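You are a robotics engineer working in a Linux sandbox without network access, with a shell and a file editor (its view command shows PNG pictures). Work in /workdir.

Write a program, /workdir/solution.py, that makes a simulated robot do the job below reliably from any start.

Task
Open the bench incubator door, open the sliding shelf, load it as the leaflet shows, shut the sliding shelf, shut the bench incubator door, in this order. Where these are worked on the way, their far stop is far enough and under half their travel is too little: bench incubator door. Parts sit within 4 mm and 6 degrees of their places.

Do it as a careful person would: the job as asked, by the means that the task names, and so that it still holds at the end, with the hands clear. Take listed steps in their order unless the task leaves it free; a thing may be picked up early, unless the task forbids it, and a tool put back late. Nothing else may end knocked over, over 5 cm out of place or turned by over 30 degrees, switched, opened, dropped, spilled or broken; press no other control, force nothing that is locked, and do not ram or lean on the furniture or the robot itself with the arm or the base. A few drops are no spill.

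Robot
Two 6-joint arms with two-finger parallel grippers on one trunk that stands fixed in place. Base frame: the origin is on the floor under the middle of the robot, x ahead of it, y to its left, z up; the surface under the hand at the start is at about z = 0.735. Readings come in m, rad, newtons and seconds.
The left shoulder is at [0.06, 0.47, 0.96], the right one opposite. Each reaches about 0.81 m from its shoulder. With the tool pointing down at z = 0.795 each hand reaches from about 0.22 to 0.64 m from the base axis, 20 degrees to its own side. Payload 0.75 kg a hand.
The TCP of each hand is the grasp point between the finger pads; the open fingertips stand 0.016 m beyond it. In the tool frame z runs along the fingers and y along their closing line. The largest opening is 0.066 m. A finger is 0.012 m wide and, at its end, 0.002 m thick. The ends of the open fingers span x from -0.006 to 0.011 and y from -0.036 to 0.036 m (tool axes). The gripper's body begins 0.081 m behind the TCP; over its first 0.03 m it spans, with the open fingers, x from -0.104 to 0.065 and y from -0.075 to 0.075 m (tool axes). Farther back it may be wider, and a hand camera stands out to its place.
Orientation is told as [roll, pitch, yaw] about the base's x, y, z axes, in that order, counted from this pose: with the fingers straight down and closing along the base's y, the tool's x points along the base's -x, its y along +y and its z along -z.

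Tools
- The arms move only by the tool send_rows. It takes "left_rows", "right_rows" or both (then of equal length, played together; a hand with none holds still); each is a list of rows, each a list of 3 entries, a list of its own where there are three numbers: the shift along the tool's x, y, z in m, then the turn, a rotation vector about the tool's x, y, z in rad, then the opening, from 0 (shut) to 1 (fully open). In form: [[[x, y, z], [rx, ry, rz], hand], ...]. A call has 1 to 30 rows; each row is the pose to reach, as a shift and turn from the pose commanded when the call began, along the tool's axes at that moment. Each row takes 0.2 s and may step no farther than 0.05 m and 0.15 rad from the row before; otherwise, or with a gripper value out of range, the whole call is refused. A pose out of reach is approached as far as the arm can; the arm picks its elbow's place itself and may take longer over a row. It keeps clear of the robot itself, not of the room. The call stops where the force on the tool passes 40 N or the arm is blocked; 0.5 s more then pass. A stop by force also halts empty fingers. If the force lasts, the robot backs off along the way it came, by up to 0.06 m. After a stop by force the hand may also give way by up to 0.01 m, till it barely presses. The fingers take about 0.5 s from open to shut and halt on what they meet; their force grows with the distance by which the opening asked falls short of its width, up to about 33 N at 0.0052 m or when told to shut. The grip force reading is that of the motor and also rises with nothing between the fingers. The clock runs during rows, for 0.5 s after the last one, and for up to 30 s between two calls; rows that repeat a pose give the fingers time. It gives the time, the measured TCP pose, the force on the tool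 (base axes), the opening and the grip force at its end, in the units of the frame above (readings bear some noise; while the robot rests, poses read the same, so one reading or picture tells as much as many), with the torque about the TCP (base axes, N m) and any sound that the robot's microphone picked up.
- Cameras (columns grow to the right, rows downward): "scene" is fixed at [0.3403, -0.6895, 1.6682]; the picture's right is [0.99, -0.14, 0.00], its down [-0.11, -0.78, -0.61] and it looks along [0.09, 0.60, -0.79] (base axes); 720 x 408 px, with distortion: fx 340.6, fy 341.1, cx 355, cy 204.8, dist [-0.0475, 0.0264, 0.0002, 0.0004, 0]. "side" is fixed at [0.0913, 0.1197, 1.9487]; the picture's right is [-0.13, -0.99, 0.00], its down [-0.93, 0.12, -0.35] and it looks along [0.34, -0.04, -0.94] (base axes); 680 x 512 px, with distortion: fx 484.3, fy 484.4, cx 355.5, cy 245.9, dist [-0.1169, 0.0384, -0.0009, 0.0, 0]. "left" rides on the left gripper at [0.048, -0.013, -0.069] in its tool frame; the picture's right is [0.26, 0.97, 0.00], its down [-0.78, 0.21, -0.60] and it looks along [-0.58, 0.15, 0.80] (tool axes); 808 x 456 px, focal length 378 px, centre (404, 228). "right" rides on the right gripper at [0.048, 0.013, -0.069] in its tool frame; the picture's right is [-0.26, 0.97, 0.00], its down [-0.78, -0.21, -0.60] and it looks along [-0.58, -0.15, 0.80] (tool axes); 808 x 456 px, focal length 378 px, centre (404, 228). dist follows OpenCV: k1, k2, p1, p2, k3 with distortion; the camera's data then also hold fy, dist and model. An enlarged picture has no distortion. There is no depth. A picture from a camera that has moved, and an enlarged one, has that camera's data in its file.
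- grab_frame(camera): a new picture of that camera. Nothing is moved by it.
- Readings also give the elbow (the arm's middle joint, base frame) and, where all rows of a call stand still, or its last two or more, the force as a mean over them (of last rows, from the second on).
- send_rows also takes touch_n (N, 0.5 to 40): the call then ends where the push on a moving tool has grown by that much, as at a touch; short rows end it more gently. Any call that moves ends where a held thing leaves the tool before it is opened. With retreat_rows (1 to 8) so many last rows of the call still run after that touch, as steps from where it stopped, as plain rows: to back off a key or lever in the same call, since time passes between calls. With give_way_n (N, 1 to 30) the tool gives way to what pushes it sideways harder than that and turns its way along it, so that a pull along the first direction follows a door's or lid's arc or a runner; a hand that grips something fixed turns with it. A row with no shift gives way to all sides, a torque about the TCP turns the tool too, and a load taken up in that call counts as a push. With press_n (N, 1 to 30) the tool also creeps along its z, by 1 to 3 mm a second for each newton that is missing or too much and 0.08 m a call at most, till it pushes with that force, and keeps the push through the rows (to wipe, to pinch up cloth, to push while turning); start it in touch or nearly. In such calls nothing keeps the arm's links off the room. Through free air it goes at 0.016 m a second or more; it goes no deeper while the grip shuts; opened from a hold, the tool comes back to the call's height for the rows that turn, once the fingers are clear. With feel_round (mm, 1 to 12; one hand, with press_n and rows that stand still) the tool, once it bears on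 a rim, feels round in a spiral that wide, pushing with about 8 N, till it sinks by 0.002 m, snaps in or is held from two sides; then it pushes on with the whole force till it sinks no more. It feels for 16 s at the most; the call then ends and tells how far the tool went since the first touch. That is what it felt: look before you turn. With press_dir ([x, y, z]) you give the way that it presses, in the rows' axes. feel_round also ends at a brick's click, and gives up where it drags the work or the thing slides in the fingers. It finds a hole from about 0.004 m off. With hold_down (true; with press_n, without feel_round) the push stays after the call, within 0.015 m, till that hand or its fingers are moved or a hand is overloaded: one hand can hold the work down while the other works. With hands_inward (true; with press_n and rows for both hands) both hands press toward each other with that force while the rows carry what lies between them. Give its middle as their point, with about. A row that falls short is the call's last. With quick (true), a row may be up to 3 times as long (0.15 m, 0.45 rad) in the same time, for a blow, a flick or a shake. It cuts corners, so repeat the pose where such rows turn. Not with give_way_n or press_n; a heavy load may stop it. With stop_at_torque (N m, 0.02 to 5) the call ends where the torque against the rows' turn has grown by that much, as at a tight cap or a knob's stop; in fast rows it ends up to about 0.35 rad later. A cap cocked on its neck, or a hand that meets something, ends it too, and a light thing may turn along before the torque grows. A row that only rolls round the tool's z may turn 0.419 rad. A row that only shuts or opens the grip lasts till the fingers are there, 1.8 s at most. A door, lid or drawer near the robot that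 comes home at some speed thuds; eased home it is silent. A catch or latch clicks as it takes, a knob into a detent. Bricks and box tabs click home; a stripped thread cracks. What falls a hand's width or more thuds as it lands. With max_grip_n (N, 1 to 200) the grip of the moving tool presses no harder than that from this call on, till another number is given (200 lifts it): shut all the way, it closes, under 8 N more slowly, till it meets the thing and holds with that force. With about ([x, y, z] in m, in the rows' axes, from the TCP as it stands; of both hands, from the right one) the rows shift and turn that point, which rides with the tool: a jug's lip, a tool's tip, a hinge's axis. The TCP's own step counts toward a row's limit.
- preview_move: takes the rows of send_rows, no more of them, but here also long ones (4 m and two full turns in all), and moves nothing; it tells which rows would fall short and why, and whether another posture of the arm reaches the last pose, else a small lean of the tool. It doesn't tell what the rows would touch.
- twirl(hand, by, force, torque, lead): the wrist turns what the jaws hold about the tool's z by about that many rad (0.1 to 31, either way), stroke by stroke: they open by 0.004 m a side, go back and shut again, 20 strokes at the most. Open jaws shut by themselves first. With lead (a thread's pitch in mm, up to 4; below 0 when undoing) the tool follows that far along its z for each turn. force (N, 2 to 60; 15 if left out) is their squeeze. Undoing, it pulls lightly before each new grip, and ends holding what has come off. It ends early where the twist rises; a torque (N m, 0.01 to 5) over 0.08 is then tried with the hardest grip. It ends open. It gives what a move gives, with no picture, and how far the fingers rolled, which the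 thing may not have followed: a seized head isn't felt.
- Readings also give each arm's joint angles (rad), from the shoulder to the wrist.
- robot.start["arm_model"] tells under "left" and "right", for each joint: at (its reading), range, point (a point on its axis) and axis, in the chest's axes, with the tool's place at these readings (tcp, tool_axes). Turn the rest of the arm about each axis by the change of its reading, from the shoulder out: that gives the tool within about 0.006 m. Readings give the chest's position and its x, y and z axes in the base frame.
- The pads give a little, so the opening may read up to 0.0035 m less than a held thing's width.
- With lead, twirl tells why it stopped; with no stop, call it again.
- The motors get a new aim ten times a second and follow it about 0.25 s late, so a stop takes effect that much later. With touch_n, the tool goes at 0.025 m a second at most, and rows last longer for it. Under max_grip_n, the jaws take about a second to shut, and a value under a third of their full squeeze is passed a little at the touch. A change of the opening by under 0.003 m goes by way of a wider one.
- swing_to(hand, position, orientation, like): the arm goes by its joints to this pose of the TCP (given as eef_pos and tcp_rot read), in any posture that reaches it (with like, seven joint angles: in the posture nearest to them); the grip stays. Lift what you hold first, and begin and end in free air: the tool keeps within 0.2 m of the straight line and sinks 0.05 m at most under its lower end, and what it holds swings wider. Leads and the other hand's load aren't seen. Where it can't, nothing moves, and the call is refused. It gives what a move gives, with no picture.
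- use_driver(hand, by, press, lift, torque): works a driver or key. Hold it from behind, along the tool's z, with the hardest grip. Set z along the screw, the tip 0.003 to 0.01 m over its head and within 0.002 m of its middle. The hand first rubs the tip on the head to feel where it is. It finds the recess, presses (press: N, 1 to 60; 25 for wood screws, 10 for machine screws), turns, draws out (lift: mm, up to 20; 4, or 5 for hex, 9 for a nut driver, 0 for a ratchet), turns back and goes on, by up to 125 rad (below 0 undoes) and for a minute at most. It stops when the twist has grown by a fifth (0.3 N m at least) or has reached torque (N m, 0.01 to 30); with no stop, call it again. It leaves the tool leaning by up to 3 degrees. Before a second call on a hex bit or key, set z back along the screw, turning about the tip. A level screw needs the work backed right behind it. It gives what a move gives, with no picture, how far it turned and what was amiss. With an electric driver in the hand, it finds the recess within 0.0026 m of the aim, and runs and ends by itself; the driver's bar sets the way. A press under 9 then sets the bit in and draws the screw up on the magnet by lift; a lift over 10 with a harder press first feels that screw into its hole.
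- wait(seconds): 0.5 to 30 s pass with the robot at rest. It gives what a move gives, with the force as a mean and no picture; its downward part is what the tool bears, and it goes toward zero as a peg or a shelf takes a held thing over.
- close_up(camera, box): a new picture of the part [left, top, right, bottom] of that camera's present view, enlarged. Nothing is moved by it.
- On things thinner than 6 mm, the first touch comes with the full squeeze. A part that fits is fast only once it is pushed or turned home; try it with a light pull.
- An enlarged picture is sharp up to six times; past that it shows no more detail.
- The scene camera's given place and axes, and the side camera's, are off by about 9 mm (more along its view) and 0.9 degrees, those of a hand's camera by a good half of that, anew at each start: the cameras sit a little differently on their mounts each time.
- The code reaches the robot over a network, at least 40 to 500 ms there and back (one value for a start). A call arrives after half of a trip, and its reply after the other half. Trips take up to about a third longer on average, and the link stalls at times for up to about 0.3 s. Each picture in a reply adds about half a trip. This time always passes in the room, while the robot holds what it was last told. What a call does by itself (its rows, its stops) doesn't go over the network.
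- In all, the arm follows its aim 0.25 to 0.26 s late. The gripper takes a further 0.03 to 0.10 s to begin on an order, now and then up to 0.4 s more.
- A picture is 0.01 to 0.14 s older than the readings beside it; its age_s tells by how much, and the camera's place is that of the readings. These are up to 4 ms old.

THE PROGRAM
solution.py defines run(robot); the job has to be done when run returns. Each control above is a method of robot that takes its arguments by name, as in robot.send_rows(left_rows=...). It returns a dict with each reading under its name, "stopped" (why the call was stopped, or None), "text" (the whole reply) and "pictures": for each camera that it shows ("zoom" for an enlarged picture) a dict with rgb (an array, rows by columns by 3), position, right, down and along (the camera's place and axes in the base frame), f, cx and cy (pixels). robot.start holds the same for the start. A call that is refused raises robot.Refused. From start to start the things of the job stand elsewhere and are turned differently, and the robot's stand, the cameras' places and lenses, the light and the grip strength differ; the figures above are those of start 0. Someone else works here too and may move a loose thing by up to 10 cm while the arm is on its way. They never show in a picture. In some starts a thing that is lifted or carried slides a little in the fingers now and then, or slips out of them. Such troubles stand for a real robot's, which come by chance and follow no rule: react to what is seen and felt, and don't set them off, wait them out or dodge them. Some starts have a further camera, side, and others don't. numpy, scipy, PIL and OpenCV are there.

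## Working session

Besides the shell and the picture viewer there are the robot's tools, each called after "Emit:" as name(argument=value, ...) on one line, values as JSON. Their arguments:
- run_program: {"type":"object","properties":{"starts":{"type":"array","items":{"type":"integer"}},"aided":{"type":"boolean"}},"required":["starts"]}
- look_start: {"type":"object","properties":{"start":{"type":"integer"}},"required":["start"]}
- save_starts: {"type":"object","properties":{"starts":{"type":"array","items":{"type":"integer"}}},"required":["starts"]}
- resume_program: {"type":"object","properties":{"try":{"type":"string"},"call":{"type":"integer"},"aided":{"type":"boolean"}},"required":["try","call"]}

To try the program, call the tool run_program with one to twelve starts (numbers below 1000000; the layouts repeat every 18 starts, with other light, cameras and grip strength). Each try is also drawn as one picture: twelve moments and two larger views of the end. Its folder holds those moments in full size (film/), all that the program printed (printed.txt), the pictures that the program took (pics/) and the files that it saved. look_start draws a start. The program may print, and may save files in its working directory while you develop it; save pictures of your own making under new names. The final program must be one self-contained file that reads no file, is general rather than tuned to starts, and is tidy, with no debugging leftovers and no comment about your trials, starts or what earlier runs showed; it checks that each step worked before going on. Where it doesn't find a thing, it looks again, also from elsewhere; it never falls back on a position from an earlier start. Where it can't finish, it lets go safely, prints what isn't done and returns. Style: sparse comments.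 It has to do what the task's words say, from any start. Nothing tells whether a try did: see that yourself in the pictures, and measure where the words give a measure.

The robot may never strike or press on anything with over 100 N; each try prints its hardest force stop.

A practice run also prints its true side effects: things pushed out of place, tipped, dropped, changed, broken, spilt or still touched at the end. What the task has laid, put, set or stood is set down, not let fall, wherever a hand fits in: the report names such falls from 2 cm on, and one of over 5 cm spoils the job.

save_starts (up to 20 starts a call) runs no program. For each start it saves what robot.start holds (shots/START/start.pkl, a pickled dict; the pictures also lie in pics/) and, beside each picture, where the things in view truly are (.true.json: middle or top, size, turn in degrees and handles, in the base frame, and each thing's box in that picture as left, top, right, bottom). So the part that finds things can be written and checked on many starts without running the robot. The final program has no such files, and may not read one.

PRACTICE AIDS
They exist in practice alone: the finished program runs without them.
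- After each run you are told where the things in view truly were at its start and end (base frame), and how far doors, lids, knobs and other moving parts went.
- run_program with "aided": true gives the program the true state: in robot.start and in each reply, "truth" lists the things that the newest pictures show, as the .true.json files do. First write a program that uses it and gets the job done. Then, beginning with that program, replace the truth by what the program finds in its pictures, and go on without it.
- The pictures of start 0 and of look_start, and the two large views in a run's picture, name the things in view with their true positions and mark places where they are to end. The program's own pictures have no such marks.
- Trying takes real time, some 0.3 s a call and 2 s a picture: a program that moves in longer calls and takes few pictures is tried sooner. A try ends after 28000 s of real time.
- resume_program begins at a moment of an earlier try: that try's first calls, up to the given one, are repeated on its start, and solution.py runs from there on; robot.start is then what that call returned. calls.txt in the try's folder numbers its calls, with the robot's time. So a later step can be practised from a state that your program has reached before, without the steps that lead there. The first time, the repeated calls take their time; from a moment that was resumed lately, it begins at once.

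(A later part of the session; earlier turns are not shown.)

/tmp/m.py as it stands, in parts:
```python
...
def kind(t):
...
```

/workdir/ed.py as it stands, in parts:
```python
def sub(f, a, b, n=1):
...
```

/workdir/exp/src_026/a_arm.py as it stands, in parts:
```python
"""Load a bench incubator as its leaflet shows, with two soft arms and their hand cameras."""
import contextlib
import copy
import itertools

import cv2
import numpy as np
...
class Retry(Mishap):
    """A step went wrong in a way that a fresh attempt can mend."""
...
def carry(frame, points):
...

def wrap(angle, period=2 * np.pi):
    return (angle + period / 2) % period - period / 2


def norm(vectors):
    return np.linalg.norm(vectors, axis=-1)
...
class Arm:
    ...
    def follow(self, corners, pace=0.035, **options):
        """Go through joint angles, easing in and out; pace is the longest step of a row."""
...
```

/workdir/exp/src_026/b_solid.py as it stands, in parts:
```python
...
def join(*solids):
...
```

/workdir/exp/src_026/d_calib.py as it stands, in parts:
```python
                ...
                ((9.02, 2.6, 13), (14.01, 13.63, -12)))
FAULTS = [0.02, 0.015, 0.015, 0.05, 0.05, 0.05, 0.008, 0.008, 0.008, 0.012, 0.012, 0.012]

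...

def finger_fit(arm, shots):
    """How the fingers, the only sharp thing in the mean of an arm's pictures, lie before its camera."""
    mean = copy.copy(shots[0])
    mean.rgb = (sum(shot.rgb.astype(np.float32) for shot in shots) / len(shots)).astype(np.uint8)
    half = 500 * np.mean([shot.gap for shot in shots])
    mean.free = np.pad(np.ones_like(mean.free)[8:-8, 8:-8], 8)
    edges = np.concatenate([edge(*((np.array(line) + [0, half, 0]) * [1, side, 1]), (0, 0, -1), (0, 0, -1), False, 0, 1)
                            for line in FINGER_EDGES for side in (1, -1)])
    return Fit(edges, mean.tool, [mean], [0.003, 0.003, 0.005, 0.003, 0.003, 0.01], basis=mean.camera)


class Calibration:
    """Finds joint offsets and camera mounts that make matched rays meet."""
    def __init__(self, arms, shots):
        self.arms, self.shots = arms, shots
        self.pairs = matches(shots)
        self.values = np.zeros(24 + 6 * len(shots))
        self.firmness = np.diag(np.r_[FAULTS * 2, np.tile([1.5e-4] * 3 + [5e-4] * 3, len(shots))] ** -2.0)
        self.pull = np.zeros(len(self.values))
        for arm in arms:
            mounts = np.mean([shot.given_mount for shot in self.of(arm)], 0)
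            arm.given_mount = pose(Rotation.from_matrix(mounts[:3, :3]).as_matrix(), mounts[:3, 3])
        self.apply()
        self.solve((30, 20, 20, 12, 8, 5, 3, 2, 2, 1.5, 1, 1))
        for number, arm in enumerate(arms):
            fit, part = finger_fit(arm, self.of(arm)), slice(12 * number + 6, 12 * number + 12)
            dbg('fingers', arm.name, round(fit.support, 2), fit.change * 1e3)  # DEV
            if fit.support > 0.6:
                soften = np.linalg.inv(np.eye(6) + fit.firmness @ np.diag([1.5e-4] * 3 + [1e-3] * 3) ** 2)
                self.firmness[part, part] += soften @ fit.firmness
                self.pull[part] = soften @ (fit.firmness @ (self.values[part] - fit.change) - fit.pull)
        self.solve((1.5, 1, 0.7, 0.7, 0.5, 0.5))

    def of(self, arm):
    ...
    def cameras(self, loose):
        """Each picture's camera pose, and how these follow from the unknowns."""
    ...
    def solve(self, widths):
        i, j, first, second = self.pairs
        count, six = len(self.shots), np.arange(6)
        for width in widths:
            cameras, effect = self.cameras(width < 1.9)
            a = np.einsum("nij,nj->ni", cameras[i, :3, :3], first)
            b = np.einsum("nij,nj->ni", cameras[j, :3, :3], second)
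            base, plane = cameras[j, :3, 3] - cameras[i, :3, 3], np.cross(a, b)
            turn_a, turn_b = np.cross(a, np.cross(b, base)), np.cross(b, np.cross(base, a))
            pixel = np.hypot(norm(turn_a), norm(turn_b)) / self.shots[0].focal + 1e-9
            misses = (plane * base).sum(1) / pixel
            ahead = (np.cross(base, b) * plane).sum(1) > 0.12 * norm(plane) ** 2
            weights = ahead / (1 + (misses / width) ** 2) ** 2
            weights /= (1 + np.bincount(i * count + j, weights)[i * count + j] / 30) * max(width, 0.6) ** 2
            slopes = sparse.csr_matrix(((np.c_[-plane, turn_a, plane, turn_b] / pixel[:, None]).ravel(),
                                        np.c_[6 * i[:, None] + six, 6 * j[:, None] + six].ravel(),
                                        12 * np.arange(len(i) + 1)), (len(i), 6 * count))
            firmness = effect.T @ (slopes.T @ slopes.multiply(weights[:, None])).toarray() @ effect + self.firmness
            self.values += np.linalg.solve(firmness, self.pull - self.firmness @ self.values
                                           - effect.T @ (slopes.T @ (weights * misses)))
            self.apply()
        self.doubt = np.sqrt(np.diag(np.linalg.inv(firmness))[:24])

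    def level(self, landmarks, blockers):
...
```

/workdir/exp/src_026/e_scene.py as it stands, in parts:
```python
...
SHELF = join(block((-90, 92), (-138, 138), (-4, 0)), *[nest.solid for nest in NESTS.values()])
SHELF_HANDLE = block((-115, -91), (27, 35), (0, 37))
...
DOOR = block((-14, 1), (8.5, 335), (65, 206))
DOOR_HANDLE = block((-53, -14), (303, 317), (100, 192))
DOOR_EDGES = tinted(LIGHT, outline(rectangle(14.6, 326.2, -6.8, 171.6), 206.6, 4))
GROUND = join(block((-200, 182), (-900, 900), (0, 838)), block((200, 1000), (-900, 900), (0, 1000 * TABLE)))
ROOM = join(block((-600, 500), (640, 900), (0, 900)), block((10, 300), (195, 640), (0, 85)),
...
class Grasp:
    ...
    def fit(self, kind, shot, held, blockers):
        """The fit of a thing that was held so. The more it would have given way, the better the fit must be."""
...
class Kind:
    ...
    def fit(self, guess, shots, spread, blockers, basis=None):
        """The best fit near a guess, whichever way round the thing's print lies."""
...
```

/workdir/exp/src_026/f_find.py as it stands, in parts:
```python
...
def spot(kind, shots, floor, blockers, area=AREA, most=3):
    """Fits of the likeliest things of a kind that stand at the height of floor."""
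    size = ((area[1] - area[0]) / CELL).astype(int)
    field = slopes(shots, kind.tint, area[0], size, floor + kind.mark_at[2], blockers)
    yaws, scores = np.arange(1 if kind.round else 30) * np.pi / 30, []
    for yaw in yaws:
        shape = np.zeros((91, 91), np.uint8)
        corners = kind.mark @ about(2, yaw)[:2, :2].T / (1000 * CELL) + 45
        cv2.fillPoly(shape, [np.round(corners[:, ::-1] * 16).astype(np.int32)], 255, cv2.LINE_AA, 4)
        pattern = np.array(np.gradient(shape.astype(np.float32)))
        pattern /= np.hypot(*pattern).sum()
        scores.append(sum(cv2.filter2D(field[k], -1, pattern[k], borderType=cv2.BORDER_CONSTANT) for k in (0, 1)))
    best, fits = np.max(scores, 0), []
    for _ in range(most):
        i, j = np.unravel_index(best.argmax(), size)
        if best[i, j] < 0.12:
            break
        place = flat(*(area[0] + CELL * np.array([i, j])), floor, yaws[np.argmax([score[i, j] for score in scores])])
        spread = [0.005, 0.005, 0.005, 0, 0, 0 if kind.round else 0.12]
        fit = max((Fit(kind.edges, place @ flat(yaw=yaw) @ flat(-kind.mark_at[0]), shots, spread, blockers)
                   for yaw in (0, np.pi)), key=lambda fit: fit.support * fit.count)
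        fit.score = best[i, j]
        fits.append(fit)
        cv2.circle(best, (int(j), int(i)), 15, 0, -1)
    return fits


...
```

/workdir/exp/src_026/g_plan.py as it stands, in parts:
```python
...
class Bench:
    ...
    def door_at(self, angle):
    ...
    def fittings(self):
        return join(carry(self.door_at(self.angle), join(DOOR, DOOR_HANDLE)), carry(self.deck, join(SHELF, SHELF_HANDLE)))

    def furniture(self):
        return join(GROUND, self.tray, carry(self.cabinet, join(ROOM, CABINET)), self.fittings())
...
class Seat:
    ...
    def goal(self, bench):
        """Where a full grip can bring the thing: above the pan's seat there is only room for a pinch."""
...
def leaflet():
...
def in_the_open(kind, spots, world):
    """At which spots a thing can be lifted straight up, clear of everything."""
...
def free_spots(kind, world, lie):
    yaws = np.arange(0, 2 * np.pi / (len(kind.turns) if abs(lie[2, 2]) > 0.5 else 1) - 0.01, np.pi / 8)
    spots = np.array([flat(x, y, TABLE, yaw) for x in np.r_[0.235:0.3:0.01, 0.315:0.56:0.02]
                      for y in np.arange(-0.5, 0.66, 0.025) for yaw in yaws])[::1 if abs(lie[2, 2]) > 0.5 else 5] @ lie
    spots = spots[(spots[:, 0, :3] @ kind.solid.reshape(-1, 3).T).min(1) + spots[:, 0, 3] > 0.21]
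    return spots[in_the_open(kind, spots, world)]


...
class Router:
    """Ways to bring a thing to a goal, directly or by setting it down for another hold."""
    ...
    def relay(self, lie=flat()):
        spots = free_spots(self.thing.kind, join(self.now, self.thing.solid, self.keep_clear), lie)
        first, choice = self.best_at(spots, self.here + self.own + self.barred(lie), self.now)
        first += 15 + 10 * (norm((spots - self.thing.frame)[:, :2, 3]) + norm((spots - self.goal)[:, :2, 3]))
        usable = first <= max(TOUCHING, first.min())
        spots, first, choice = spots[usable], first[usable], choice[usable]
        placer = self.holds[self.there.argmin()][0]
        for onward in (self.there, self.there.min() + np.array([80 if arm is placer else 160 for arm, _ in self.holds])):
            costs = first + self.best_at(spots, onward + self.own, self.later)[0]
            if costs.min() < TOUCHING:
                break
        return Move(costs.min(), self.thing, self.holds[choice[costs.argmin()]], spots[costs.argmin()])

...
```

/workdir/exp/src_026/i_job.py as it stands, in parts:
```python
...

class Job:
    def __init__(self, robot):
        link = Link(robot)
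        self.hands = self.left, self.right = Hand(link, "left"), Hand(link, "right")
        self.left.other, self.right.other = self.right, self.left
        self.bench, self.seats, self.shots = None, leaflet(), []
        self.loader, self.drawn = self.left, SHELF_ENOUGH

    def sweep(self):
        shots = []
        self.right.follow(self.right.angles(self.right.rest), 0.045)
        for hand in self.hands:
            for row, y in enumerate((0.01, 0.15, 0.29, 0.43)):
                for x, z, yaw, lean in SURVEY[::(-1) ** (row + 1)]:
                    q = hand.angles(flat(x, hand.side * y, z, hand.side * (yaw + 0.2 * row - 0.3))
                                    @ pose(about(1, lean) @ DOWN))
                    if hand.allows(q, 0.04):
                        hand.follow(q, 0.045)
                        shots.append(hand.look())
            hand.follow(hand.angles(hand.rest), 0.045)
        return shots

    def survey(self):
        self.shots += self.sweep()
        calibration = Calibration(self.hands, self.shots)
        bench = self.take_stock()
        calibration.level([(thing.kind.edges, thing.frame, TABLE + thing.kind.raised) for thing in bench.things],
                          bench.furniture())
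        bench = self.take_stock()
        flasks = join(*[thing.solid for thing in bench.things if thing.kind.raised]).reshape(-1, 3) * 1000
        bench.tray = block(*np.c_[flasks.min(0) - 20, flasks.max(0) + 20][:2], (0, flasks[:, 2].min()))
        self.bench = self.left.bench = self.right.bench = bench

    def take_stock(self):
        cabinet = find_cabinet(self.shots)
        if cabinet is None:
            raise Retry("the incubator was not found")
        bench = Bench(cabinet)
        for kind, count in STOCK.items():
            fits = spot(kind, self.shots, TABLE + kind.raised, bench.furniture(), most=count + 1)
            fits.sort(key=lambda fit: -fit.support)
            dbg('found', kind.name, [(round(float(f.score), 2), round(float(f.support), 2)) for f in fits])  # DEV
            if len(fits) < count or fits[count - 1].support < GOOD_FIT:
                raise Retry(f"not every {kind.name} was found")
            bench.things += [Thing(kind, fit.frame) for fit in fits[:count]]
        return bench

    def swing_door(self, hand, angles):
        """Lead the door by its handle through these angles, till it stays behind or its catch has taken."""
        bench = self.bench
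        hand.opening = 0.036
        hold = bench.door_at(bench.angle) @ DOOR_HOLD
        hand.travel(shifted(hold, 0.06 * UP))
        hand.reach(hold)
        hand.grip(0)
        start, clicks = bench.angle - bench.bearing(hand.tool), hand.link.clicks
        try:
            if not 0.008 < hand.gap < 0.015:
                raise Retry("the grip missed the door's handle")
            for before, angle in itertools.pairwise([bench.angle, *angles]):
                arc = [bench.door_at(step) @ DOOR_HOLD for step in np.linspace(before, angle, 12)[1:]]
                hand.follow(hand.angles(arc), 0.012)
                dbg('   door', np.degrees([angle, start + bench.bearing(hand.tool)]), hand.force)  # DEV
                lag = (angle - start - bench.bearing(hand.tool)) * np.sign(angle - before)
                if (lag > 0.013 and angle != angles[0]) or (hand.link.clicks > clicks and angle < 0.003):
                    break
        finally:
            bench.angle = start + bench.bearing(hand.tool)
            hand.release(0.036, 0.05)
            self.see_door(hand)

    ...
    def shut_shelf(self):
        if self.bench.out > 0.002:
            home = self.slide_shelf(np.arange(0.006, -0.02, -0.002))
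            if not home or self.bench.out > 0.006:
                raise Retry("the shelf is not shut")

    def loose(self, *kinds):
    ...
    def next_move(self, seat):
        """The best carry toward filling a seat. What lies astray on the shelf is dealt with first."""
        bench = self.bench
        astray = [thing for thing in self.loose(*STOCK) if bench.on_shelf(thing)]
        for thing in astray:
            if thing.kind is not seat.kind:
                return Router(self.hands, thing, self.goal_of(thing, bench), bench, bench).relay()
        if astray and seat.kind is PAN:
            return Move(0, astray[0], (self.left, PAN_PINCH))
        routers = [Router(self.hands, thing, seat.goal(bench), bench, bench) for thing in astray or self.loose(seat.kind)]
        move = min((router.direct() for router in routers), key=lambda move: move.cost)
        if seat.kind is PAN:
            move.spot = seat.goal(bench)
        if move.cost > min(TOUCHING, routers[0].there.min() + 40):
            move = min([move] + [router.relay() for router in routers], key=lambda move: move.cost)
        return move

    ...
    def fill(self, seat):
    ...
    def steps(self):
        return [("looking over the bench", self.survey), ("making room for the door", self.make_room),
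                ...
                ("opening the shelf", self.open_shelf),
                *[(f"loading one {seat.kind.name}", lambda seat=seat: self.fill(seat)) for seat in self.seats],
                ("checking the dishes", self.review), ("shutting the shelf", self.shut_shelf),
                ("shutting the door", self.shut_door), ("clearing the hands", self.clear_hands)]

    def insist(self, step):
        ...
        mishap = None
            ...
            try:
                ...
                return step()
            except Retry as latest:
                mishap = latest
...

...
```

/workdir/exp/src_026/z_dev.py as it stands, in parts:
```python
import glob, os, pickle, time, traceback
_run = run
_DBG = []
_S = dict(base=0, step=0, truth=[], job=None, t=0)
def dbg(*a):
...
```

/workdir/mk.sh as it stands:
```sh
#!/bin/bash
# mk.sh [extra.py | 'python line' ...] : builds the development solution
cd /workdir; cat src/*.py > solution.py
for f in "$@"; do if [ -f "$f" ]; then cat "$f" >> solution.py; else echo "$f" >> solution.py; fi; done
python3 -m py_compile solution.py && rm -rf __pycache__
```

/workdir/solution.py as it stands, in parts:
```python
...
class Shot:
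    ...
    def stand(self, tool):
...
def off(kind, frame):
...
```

View /workdir/runs/026_start22/film.png

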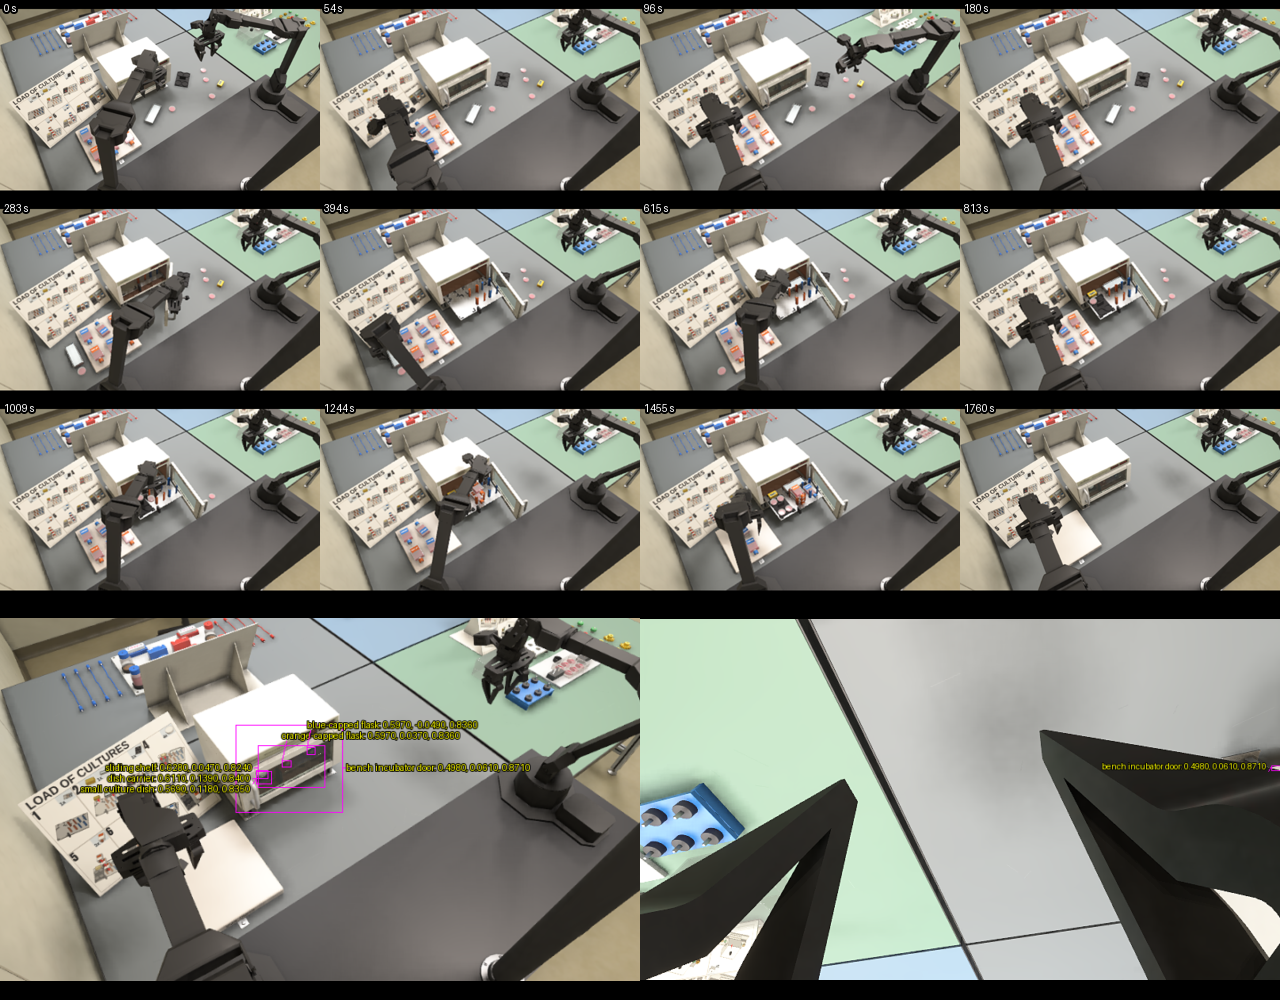

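```bash
cd /workdir && cat ed.py && python3 - <<'E'
from ed import *
sub('d_calib.py',"        self.doubt = np.sqrt(np.diag(np.linalg.inv(firmness))[:24])\n","")
sub('f_find.py',"        fit.score = best[i, j]\n","        fit.score = best[i, j]  # DEV\n")
sub('i_job.py',"np.arange(0.006, -0.02, -0.002)","np.arange(0.006, -0.02, -0.001)")
sub('i_job.py',"""        self.bench, self.seats, self.shots = None, leaflet(), []
""","""        self.bench, self.seats = None, leaflet()
        self.sweep_rows = itertools.cycle(np.add.outer([0.01, -0.06, -0.025], 0.14 * np.arange(4)))
""")
sub('i_job.py',"""        shots = []
        self.right.follow(""","""        \"\"\"Pictures from all over the bench, each time from other places.\"\"\"
        shots, rows = [], next(self.sweep_rows)
        self.right.follow(""")
sub('i_job.py',"enumerate((0.01, 0.15, 0.29, 0.43))","enumerate(rows)")
sub('i_job.py',"""        self.shots += self.sweep()
        calibration = Calibration(self.hands, self.shots)
        bench = self.take_stock()
""","""        shots = self.sweep()
        calibration = Calibration(self.hands, shots)
        bench = take_stock(shots)
""")
sub('i_job.py',"""        bench = self.take_stock()
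        flasks""","""        bench = take_stock(shots)
        flasks""")
s=open('src/i_job.py').read()
a=s.index("    def take_stock(self):"); b=s.index("    def swing_door")
body=s[a:b]; s=s[:a]+s[b:]
body=''.join(l[4:] if l.startswith('    ') else l for l in body.splitlines(True)).replace("take_stock(self)","take_stock(shots)").replace("self.shots","shots")
s=s.replace("class Job:",body+"\nclass Job:")
open('src/i_job.py','w').write(s)
sub('i_job.py',"""                *[(f"loading one {seat.kind.name}", lambda seat=seat: self.fill(seat)) for seat in self.seats],
""","""                *[(f"loading part {number} ({seat.kind.name})", functools.partial(self.fill, seat))
                  for number, seat in enumerate(self.seats, 1)],
""")
sub('a_arm.py',"import copy\n","import copy\nimport functools\n")
E
grep -n "self.shots\|job.shots" src/i_job.py src/z_dev.py exp/mock.py exp/ev2.py exp/mk2.py; cat exp/mock.py
```

```text
def sub(f, a, b, n=1):
    f='/workdir/src/'+f if '/' not in f else f
    s=open(f).read(); assert s.count(a)==n, (f, a, s.count(a)); open(f,'w').write(s.replace(a,b))
def between(f, a, b, new):
    f='/workdir/src/'+f if '/' not in f else f
    s=open(f).read(); assert s.count(a)==1,(a,s.count(a)); i=s.index(a); j=s.index(b,i+1) if b else len(s); open(f,'w').write(s[:i]+new+s[j:])
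exec(open('/workdir/exp/m.py').read())
sys.path.insert(0,'/workdir'); import tr
OUT=float(os.environ.get('OUT',.195))
V=int(os.environ.get('V',0))
def dbg(*a):
    if V>1: print(*a)
def off(*a): return ''
def moving(): return ''
def say(m):
    ST['moves']+=1; ST['worst']=max(ST['worst'],m.cost)
    if V: print(f'{time.process_time():.0f}s',m.thing.kind.name,m.arm.name,round(m.cost),m.grasp.args,m.thing.frame[:2,3],None if m.spot is None else (m.spot[:2,3],round(yaw_of(m.spot),2)),flush=True)
def kind_of(t):
    return {'dish':DISH,'pan':PAN,'logger':LOGGER,'carrier':CARRIER}.get(kind(t)) or FLASKS['orange' if 'orange' in t['name'] else 'blue']
Hand.q=property(lambda s:getattr(s,'aimed',np.zeros(6)))
Hand.gap=property(lambda s:s.opening if s.opening>0 else s.next_gap)
def _play(s,path,**k): ST['rows']+=len(path)+5; s.aimed=path[-1]
Hand.play=_play
Hand.force=np.zeros(3)
Hand.send=lambda s,o,**k:None
Hand.resync=lambda s:None
Hand.aim=lambda s,g,p:setattr(s,'aimed',s.angles(g))
Hand.dip=lambda s,z:s.line(shifted(s.tool,(z-s.tool[2,3]+.002)*UP))
Hand.look=lambda s:(ST.__setitem__('pics',ST['pics']+1),s.open_shot.stand(s.tool))[1]
class Fit:
    def __init__(s,e,g,*a,**k): s.frame,s.support,s.count,s.change=g,.7,100,np.zeros(6)
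_pick=Hand.pick
def pick(s,t,g): s.next_gap=g.width; _pick(s,t,g)
Hand.pick=pick
_sd=Hand.set_down
def sd(s,f,*a): _sd(s,f,*a)
Hand.set_down=sd
Arm.correct=lambda s:None
def settle(s,seat,t,h): t.frame=seat.frame(s.bench); return seat.takes(t,s.bench)
_legs=Roadmap.search
def legs(s,n,m):
    t=time.process_time(); r=_legs(s,n,m)
    if V and (m<.02 or time.process_time()-t>1): print('      search',m,len(r),round(time.process_time()-t,1),s.at_ends*1e3)
    if r: ST['margin']=min(ST['margin'],m)
    return r
Roadmap.search=legs
def mkjob(n):
    global ST; ST=dict(rows=0,pics=0,moves=0,worst=0,margin=1)
    st=start(n); J=Job(FR(st)); T=tr.truth(n); y0=[t for t in T if 'door' in t['name']][0]['pivot'][1]+.17
    b=Bench(flat(.51,y0,.735)); b.things=[Thing(kind_of(t),tframe(t)) for t in T if kind(t)]
    fl=join(*[t.solid for t in b.things if t.kind in FLASKS.values()]).reshape(-1,3)*1000
    b.tray=block(*np.c_[fl.min(0)-20,fl.max(0)+20][:2],(0,759))
    J.bench=J.left.bench=J.right.bench=b
    for h in J.hands: h.aimed=h.angles(h.rest); h.open_shot=Shot(h,st['pictures'][h.name]); h.next_gap=.011
    return J
def whole(n):
    J=mkjob(n); t=time.process_time()
    def g():
        for h in J.hands: h.next_gap=.011
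    try:
        K=int(os.environ.get('K',0))
        if K:
            b=J.bench; b.angle=DOOR_OPEN; b.deck=b.deck_at(OUT); J.drawn=OUT
            for s in J.seats[:K]: settle(J,s,J.loose(s.kind)[0],None)
            for s in J.seats[K:]: J.fill(s)
            raise Retry('ok')
        J.make_room(); g(); J.open_door(); J.bench.angle=DOOR_OPEN; J.make_room(); g(); J.open_shelf(); J.bench.slide(J.bench.deck_at(OUT)); J.drawn=OUT
        for s in J.seats: J.fill(s)
        J.review()
        g(); J.slide_shelf([.005,0]); J.shut_door(); r='ok'
    except Retry as e: r=e
    print(n,r,ST,round(time.process_time()-t),flush=True)
Job.open_door=lambda s:(s.swing_door(s.left,[s.halfway()]),s.swing_door(s.right,[DOOR_OPEN]))
if __name__=='__main__':
    for n in sys.argv[1:]: whole(int(n))
```

```bash
cd /workdir && python3 - <<'E'
from ed import *
sub('g_plan.py',"""    return spots[in_the_open(kind, spots, world)]
""","""    spots = spots[in_the_open(kind, spots, world)]
    if not len(spots):
        raise Retry(f"there is no free spot for the {kind.name}")
    return spots
""")
sub('i_job.py',"            except Retry as latest:","            except (Retry, np.linalg.LinAlgError) as latest:")
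sub('g_plan.py',"""        return join(carry(self.door_at(self.angle), join(DOOR, DOOR_HANDLE)), carry(self.deck, join(SHELF, SHELF_HANDLE)))
""","""        return join(carry(self.door_at(self.angle), join(DOOR, DOOR_HANDLE)),
                    carry(self.deck, join(SHELF, SHELF_HANDLE)))
""")
sub('i_job.py',"""        routers = [Router(self.hands, thing, seat.goal(bench), bench, bench) for thing in astray or self.loose(seat.kind)]
""","""        routers = [Router(self.hands, thing, seat.goal(bench), bench, bench)
                   for thing in astray or self.loose(seat.kind)]
""")
sub('a_arm.py','''"""Load a bench incubator as its leaflet shows, with two soft arms and their hand cameras."""
''','''"""Load a bench incubator as its leaflet shows, with two soft arms and their hand cameras.

A sweep of pictures calibrates both arms and finds the incubator and the parts by their edges.
Each move is planned against a box model of the bench, and each step is checked in new pictures.
"""
''')
sub('e_scene.py',"GROUND = join(","\n# The robot's platform and the table; then, in the incubator's frame, the wall and the leaflet's stand.\nGROUND = join(")
sub('d_calib.py',"FAULTS = [","# Likely errors of an arm: six joint offsets, then its camera's shift and turn on the mount.\nFAULTS = [")
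E
cat > final.sh <<'E'
#!/bin/bash
# builds the final solution.py (no dev lines)
cd /workdir; cat src/[a-y]_*.py | grep -v '# DEV$' > solution.py
python3 -m py_compile solution.py && rm -rf __pycache__
awk 'length>120{print "LONG",NR,length}' solution.py; grep -n 'dbg\|DEV\|os\.\|open(\|pickle\|off(' solution.py | grep -v 'back_off\|reopen\|in_the_open'; wc -l solution.py
E
chmod +x final.sh; ./final.sh; python3 -m pyflakes solution.py; python3 - <<'E'
import ast,re,collections
s=open('/workdir/solution.py').read(); t=ast.parse(s)
words=collections.Counter(re.findall(r'[A-Za-z_]\w*',re.sub(r'""".*?"""','',s,flags=re.S)))
names=set()
for n in ast.walk(t):
    if isinstance(n,(ast.FunctionDef,ast.ClassDef)): names.add(n.name)
    if isinstance(n,ast.Name) and isinstance(n.ctx,ast.Store): names.add(n.id)
    if isinstance(n,ast.arg): names.add(n.arg)
print('once:',[n for n in names if words[n]<2])
st={n.attr for n in ast.walk(t) if isinstance(n,ast.Attribute) and isinstance(n.ctx,ast.Store)}
ld={n.attr for n in ast.walk(t) if isinstance(n,ast.Attribute) and isinstance(n.ctx,ast.Load)}
print('attrs never read:',st-ld)
for f in ast.walk(t):
    if isinstance(f,ast.FunctionDef):
        L={n.id for n in ast.walk(f) if isinstance(n,ast.Name) and isinstance(n.ctx,ast.Load)}
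        S={n.id for n in ast.walk(f) if isinstance(n,ast.Name) and isinstance(n.ctx,ast.Store)}|{a.arg for a in f.args.args}
        if S-L-{'_','self'}: print(f.name,S-L-{'_','self'})
E
grep -n "options" solution.py; python3 -m pycodestyle --version
```

```text
LONG 1362 121
1994 solution.py
once: ['run', 'wrap']
attrs never read: set()
finger_fit {'arm'}
220:    def play(self, path, **options):
233:            self.send(orders[first:first + 30], **options)
235:    def send(self, orders, **options):
238:        reply = self.link.call("send_rows", **{self.name + "_rows": rows}, **options)
244:    def follow(self, corners, pace=0.035, **options):
256:        self.play(np.stack([np.interp(marks, along, joint) for joint in corners.T], 1), **options)
258:    def line(self, goal, pace=0.02, **options):
259:        self.follow(self.angles(between(self.forward(self.aimed), goal, 9)[1:]), pace, **options)
307:    def grip(self, opening, **options):
311:        self.send([self.ordered], **options)
python3.13: No module named pyflakes
python3.13: No module named pycodestyle
```

```bash
cd /workdir && sed -n 1362p solution.py && python3 - <<'E'
from ed import *
s=open('src/a_arm.py').read().replace(", **options","")
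w='''def wrap(angle, period=2 * np.pi):
    return (angle + period / 2) % period - period / 2


'''
assert w in s
open('src/a_arm.py','w').write(s.replace(w,''))
sub('z_dev.py',"_run = run\n","_run = run\ndef wrap(angle, period=2 * np.pi): return (angle + period / 2) % period - period / 2\n")
sub('d_calib.py',"def finger_fit(arm, shots):","def finger_fit(shots):")
sub('d_calib.py',"finger_fit(arm, self.of(arm))","finger_fit(self.of(arm))")
sub('g_plan.py',"""        for onward in (self.there, self.there.min() + np.array([80 if arm is placer else 160 for arm, _ in self.holds])):
""","""        regripped = self.there.min() + np.array([80 if arm is placer else 160 for arm, _ in self.holds])
        for onward in (self.there, regripped):
""")
E
cat exp/m.py | head -20; grep -n wrap exp/m.py exp/mock.py; ./final.sh
```

```text
        for onward in (self.there, self.there.min() + np.array([80 if arm is placer else 160 for arm, _ in self.holds])):
exec(open('/workdir/exp/dv.py').read())
LYING = pose(about(1, -np.pi / 2), (0, 0, 0.015))
RINGS = [(x, y) for x in (42.3, -42.3) for y in (-22, 22)]
M=dict(
flask=np.concatenate([prism(rectangle(72,50),0,26), outline(rectangle(26,40,15.5),26.2,2), moved(LYING,prism(circle(10.7),43,59,lid=True,step=2))]),
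pan=np.concatenate([prism(rectangle(130,50),0,24,lid=True), outline(rectangle(120,40),21)]),
logger=prism(rectangle(50,30),0,20,2,step=2),
carrier=np.concatenate([prism(rectangle(128,86),0,4),prism(rectangle(6,38),4,34,lid=True)]),
dish=np.concatenate([prism(circle(19.5),0,12,lid=True), outline(circle(16.5),4)]))
def kind(t):
    for k in M:
        if k in t['name'].split()[-1]: return k
def tframe(t):
    k=kind(t); F=flat(*t['centre'][:2],t['foot_top_z'][0],np.radians(t['yaw']))
    if k=='flask': F=F@flat(yaw=np.pi/2)@flat(0.0115)
    if k=='carrier': F=F@flat(yaw=np.pi/2)
    return F
def truths(S):
    T={}
    for s in S:
1991 solution.py
```

```bash
cd /workdir && cat > exp/e27.py <<'E'
def experiment(job, steps):
    for k in range(3):
        try:
            job.survey()
            dbg('OFFS', [(t.kind.name, off(t.kind, t.frame)) for t in job.bench.things][:4])
        except Retry as e:
            dbg('RETRY', e)
        job.bench = None
E
./mk.sh exp/e27.py
```

```text
(no output)
```

Emit:
run_program(starts=[2], aided=true)

```text
start 2: the program ran to its end; ended at 516 s after 214 calls; force stops 0; side effects: none; picture: runs/027_start2/film.png
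truly, at the start (base frame, m): bench incubator door middle [0.498, 0.011, 0.871], turned to 0.0 degrees (shut 0.0, open 150.0); sliding shelf middle [0.628, -0.003, 0.824], slid to 0.0 (shut 0.0, open 0.235); orange-capped flask middle [0.326, 0.399, 0.772], turned -82.0 degrees; blue-capped flask middle [0.339, 0.316, 0.772], turned -88.0 degrees; orange-capped flask middle [0.323, 0.235, 0.772], turned -88.0 degrees; blue-capped flask middle [0.452, 0.393, 0.772], turned -93.0 degrees; blue-capped flask middle [0.451, 0.319, 0.772], turned -86.0 degrees; orange-capped flask middle [0.443, 0.248, 0.772], turned -88.0 degrees; dish carrier middle [0.288, -0.091, 0.752], turned -100.0 degrees; small culture dish middle [0.402, -0.231, 0.741], turned 145.0 degrees; small culture dish middle [0.334, -0.505, 0.741], turned 159.0 degrees; small culture dish middle [0.28, -0.198, 0.741], turned 67.0 degrees; small culture dish middle [0.456, -0.346, 0.741], turned 34.0 degrees; wick pan middle [0.371, 0.046, 0.747], turned 82.0 degrees; temperature logger middle [0.56, -0.271, 0.745], turned 107.0 degrees
truly, at the end (base frame, m): bench incubator door middle [0.498, 0.011, 0.871], turned to 0.0 degrees (shut 0.0, open 150.0); sliding shelf middle [0.628, -0.003, 0.824], slid to 0.0 (shut 0.0, open 0.235); orange-capped flask middle [0.326, 0.399, 0.772], turned -82.0 degrees; blue-capped flask middle [0.339, 0.316, 0.772], turned -88.0 degrees; orange-capped flask middle [0.323, 0.235, 0.772], turned -88.0 degrees; blue-capped flask middle [0.452, 0.393, 0.772], turned -93.0 degrees; blue-capped flask middle [0.451, 0.319, 0.772], turned -86.0 degrees; orange-capped flask middle [0.443, 0.248, 0.772], turned -88.0 degrees; dish carrier middle [0.288, -0.091, 0.752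], turned -100.0 degrees; small culture dish middle [0.402, -0.231, 0.741], turned 145.0 degrees; small culture dish middle [0.334, -0.505, 0.741], turned 159.0 degrees; small culture dish middle [0.28, -0.198, 0.741], turned 67.0 degrees; small culture dish middle [0.456, -0.346, 0.741], turned 34.0 degrees; wick pan middle [0.371, 0.046, 0.747], turned 82.0 degrees; temperature logger middle [0.56, -0.271, 0.745], turned 107.0 degrees; light switch rocker middle [0.45, 0.645, 1.193], turned to 7.0 degrees (shut -7.0, open 7.0)
truly, parts that move: bench incubator door turns from 0 (shut) to 150 (open) degrees: 0 at the start, 0 to 0 on the way, 0 at the end; sliding shelf slides from 0 (shut) to 235 (open) mm: 0 at the start, 0 to 0 on the way, 0 at the end; light switch rocker turns from -7 (shut) to 7 (open) degrees: 7 at the start, 7 to 7 on the way, 7 at the end
```

```bash
cd /workdir; ./lg 027_start2 | cut -c1-260
```

```text
[79] fingers left 0.94 [0.2 0.2 0.3 0.2 -0.3 1.9]
[79] fingers right 0.96 [0.4 -0.6 -0.1 -0.1 -0. -0.3]
[79] cabinet 1135 0.5161 -0.0012 0.6704 1884 [509.9 2.5 737.6] 0.3657
[79] found pan [(0.58, 0.83), (0.38, 0.19)]
[79] found carrier [(0.64, 0.66), (0.32, 0.06)]
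[79] found logger [(0.59, 0.62), (0.31, 0.1)]
[79] found dish [(0.52, 0.76), (0.51, 0.74), (0.51, 0.73), (0.44, 0.63), (0.29, 0.18)]
[79] found orange flask [(0.61, 0.74), (0.66, 0.74), (0.58, 0.71), (0.31, 0.08)]
[79] found blue flask [(0.67, 0.75), (0.64, 0.73), (0.64, 0.71), (0.29, 0.08)]
[79] cabinet 1135 0.5101 -0.001 0.6492 1885 [511.5 2.4 734.2] 0.3281
[79] found pan [(0.55, 0.82), (0.38, 0.2)]
[79] found carrier [(0.65, 0.64), (0.32, 0.06)]
[79] found logger [(0.6, 0.63), (0.34, 0.1)]
[79] found dish [(0.54, 0.72), (0.54, 0.69), (0.53, 0.66), (0.45, 0.63), (0.31, 0.18)]
[79] found orange flask [(0.68, 0.7), (0.66, 0.69), (0.71, 0.68), (0.33, 0.11)]
[79] found blue flask [(0.71, 0.7), (0.7, 0.69), (0.69, 0.67), (0.29, 0.08)]
[79] OFFS [('pan', '[0.5, -0.3, -0.5] 0.3deg tilt0'), ('carrier', '[0.8, -0.5, -0.1] -0.3deg tilt0'), ('logger', '[-0.6, -0.5, 1.4] -0.4deg tilt0'), ('dish', '[0.1, -0.1, -0.1] 0.0deg tilt0')]
[140] fingers left 0.95 [0.3 -0.3 0.5 0.2 -0.3 2.2]
[140] fingers right 0.95 [0. -1.6 0.9 -0.1 -0.1 -0.8]
[140] cabinet 1648 0.5144 0.0037 0.582 1500 [510. 2.7 737.6] 0.3851
[140] found pan [(0.59, 0.79), (0.37, 0.19)]
[140] found carrier [(0.64, 0.63), (0.31, 0.06)]
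[140] found logger [(0.59, 0.6), (0.33, 0.11)]
[140] found dish [(0.5, 0.73), (0.52, 0.72), (0.53, 0.72), (0.5, 0.63), (0.28, 0.17)]
[140] found orange flask [(0.67, 0.75), (0.59, 0.71), (0.61, 0.69), (0.31, 0.12)]
[140] found blue flask [(0.69, 0.75), (0.69, 0.73), (0.64, 0.73), (0.27, 0.11)]
[140] cabinet 1648 0.5117 0.0043 0.528 1505 [511.3 2. 734.6] 0.3027
[140] found pan [(0.54, 0.81), (0.36, 0.19)]
[140] found carrier [(0.66, 0.58), (0.32, 0.06)]
[140] found logger [(0.6, 0.59), (0.35, 0.12)]
[140] found dish [(0.55, 0.65), (0.54, 0.64), (0.5, 0.59), (0.52, 0.58), (0.31, 0.19)]
[140] found orange flask [(0.7, 0.74), (0.65, 0.72), (0.65, 0.69), (0.33, 0.13)]
[140] found blue flask [(0.72, 0.76), (0.68, 0.71), (0.69, 0.69), (0.29, 0.08)]
[140] OFFS [('pan', '[-0.0, -0.2, -0.3] 0.2deg tilt0'), ('carrier', '[0.3, -0.3, -1.2] -0.4deg tilt0'), ('logger', '[-0.8, -0.8, 1.2] -0.3deg tilt0'), ('dish', '[-0.3, -0.2, 0.1] 0.0deg tilt0')]
[213] fingers left 0.95 [0.1 -0.3 0.2 0.2 -0.2 2.1]
[213] fingers right 0.95 [-0.1 -0.9 0.1 -0.2 -0. -0.]
[213] cabinet 1775 0.5152 -0.0013 0.7181 1903 [509.9 2.8 737.4] 0.3336
[213] found pan [(0.57, 0.81), (0.38, 0.19)]
[213] found carrier [(0.65, 0.63), (0.32, 0.05)]
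[213] found logger [(0.6, 0.6), (0.34, 0.09)]
[213] found dish [(0.51, 0.69), (0.53, 0.69), (0.49, 0.68), (0.43, 0.58), (0.27, 0.21)]
[213] found orange flask [(0.67, 0.75), (0.61, 0.73), (0.61, 0.71), (0.32, 0.11)]
[213] found blue flask [(0.68, 0.78), (0.68, 0.75), (0.64, 0.72), (0.28, 0.13)]
[213] cabinet 1775 0.5106 -0.0015 0.6794 1909 [511.1 2.2 734.2] 0.2783
[213] found pan [(0.54, 0.82), (0.38, 0.19)]
[213] found carrier [(0.65, 0.59), (0.32, 0.05)]
[213] found logger [(0.62, 0.62), (0.36, 0.09)]
[213] found dish [(0.55, 0.64), (0.55, 0.64), (0.51, 0.58), (0.43, 0.57), (0.3, 0.19)]
[213] found orange flask [(0.68, 0.71), (0.71, 0.7), (0.65, 0.69), (0.34, 0.1)]
[213] found blue flask [(0.71, 0.73), (0.69, 0.69), (0.7, 0.68), (0.28, 0.08)]
[213] OFFS [('pan', '[0.6, -0.1, -0.2] 0.3deg tilt0'), ('carrier', '[1.2, -0.7, -0.6] -0.2deg tilt0'), ('logger', '[-0.5, -0.6, 1.7] -0.5deg tilt0'), ('dish', '[0.0, -0.4, -0.6] 0.0deg tilt0')]
[214] ==== STEP 0 END t 516.2 cpu 96
[214] cpu 95.8665 MB 271
```

```bash
cd /workdir && ./final.sh && free -m && rm -rf exp/src_028 && cp -r src exp/src_028
```

```text
1991 solution.py
               total        used        free      shared  buff/cache   available
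Mem:            3984         370        3491          13         376        3614
Swap:              0           0           0
```

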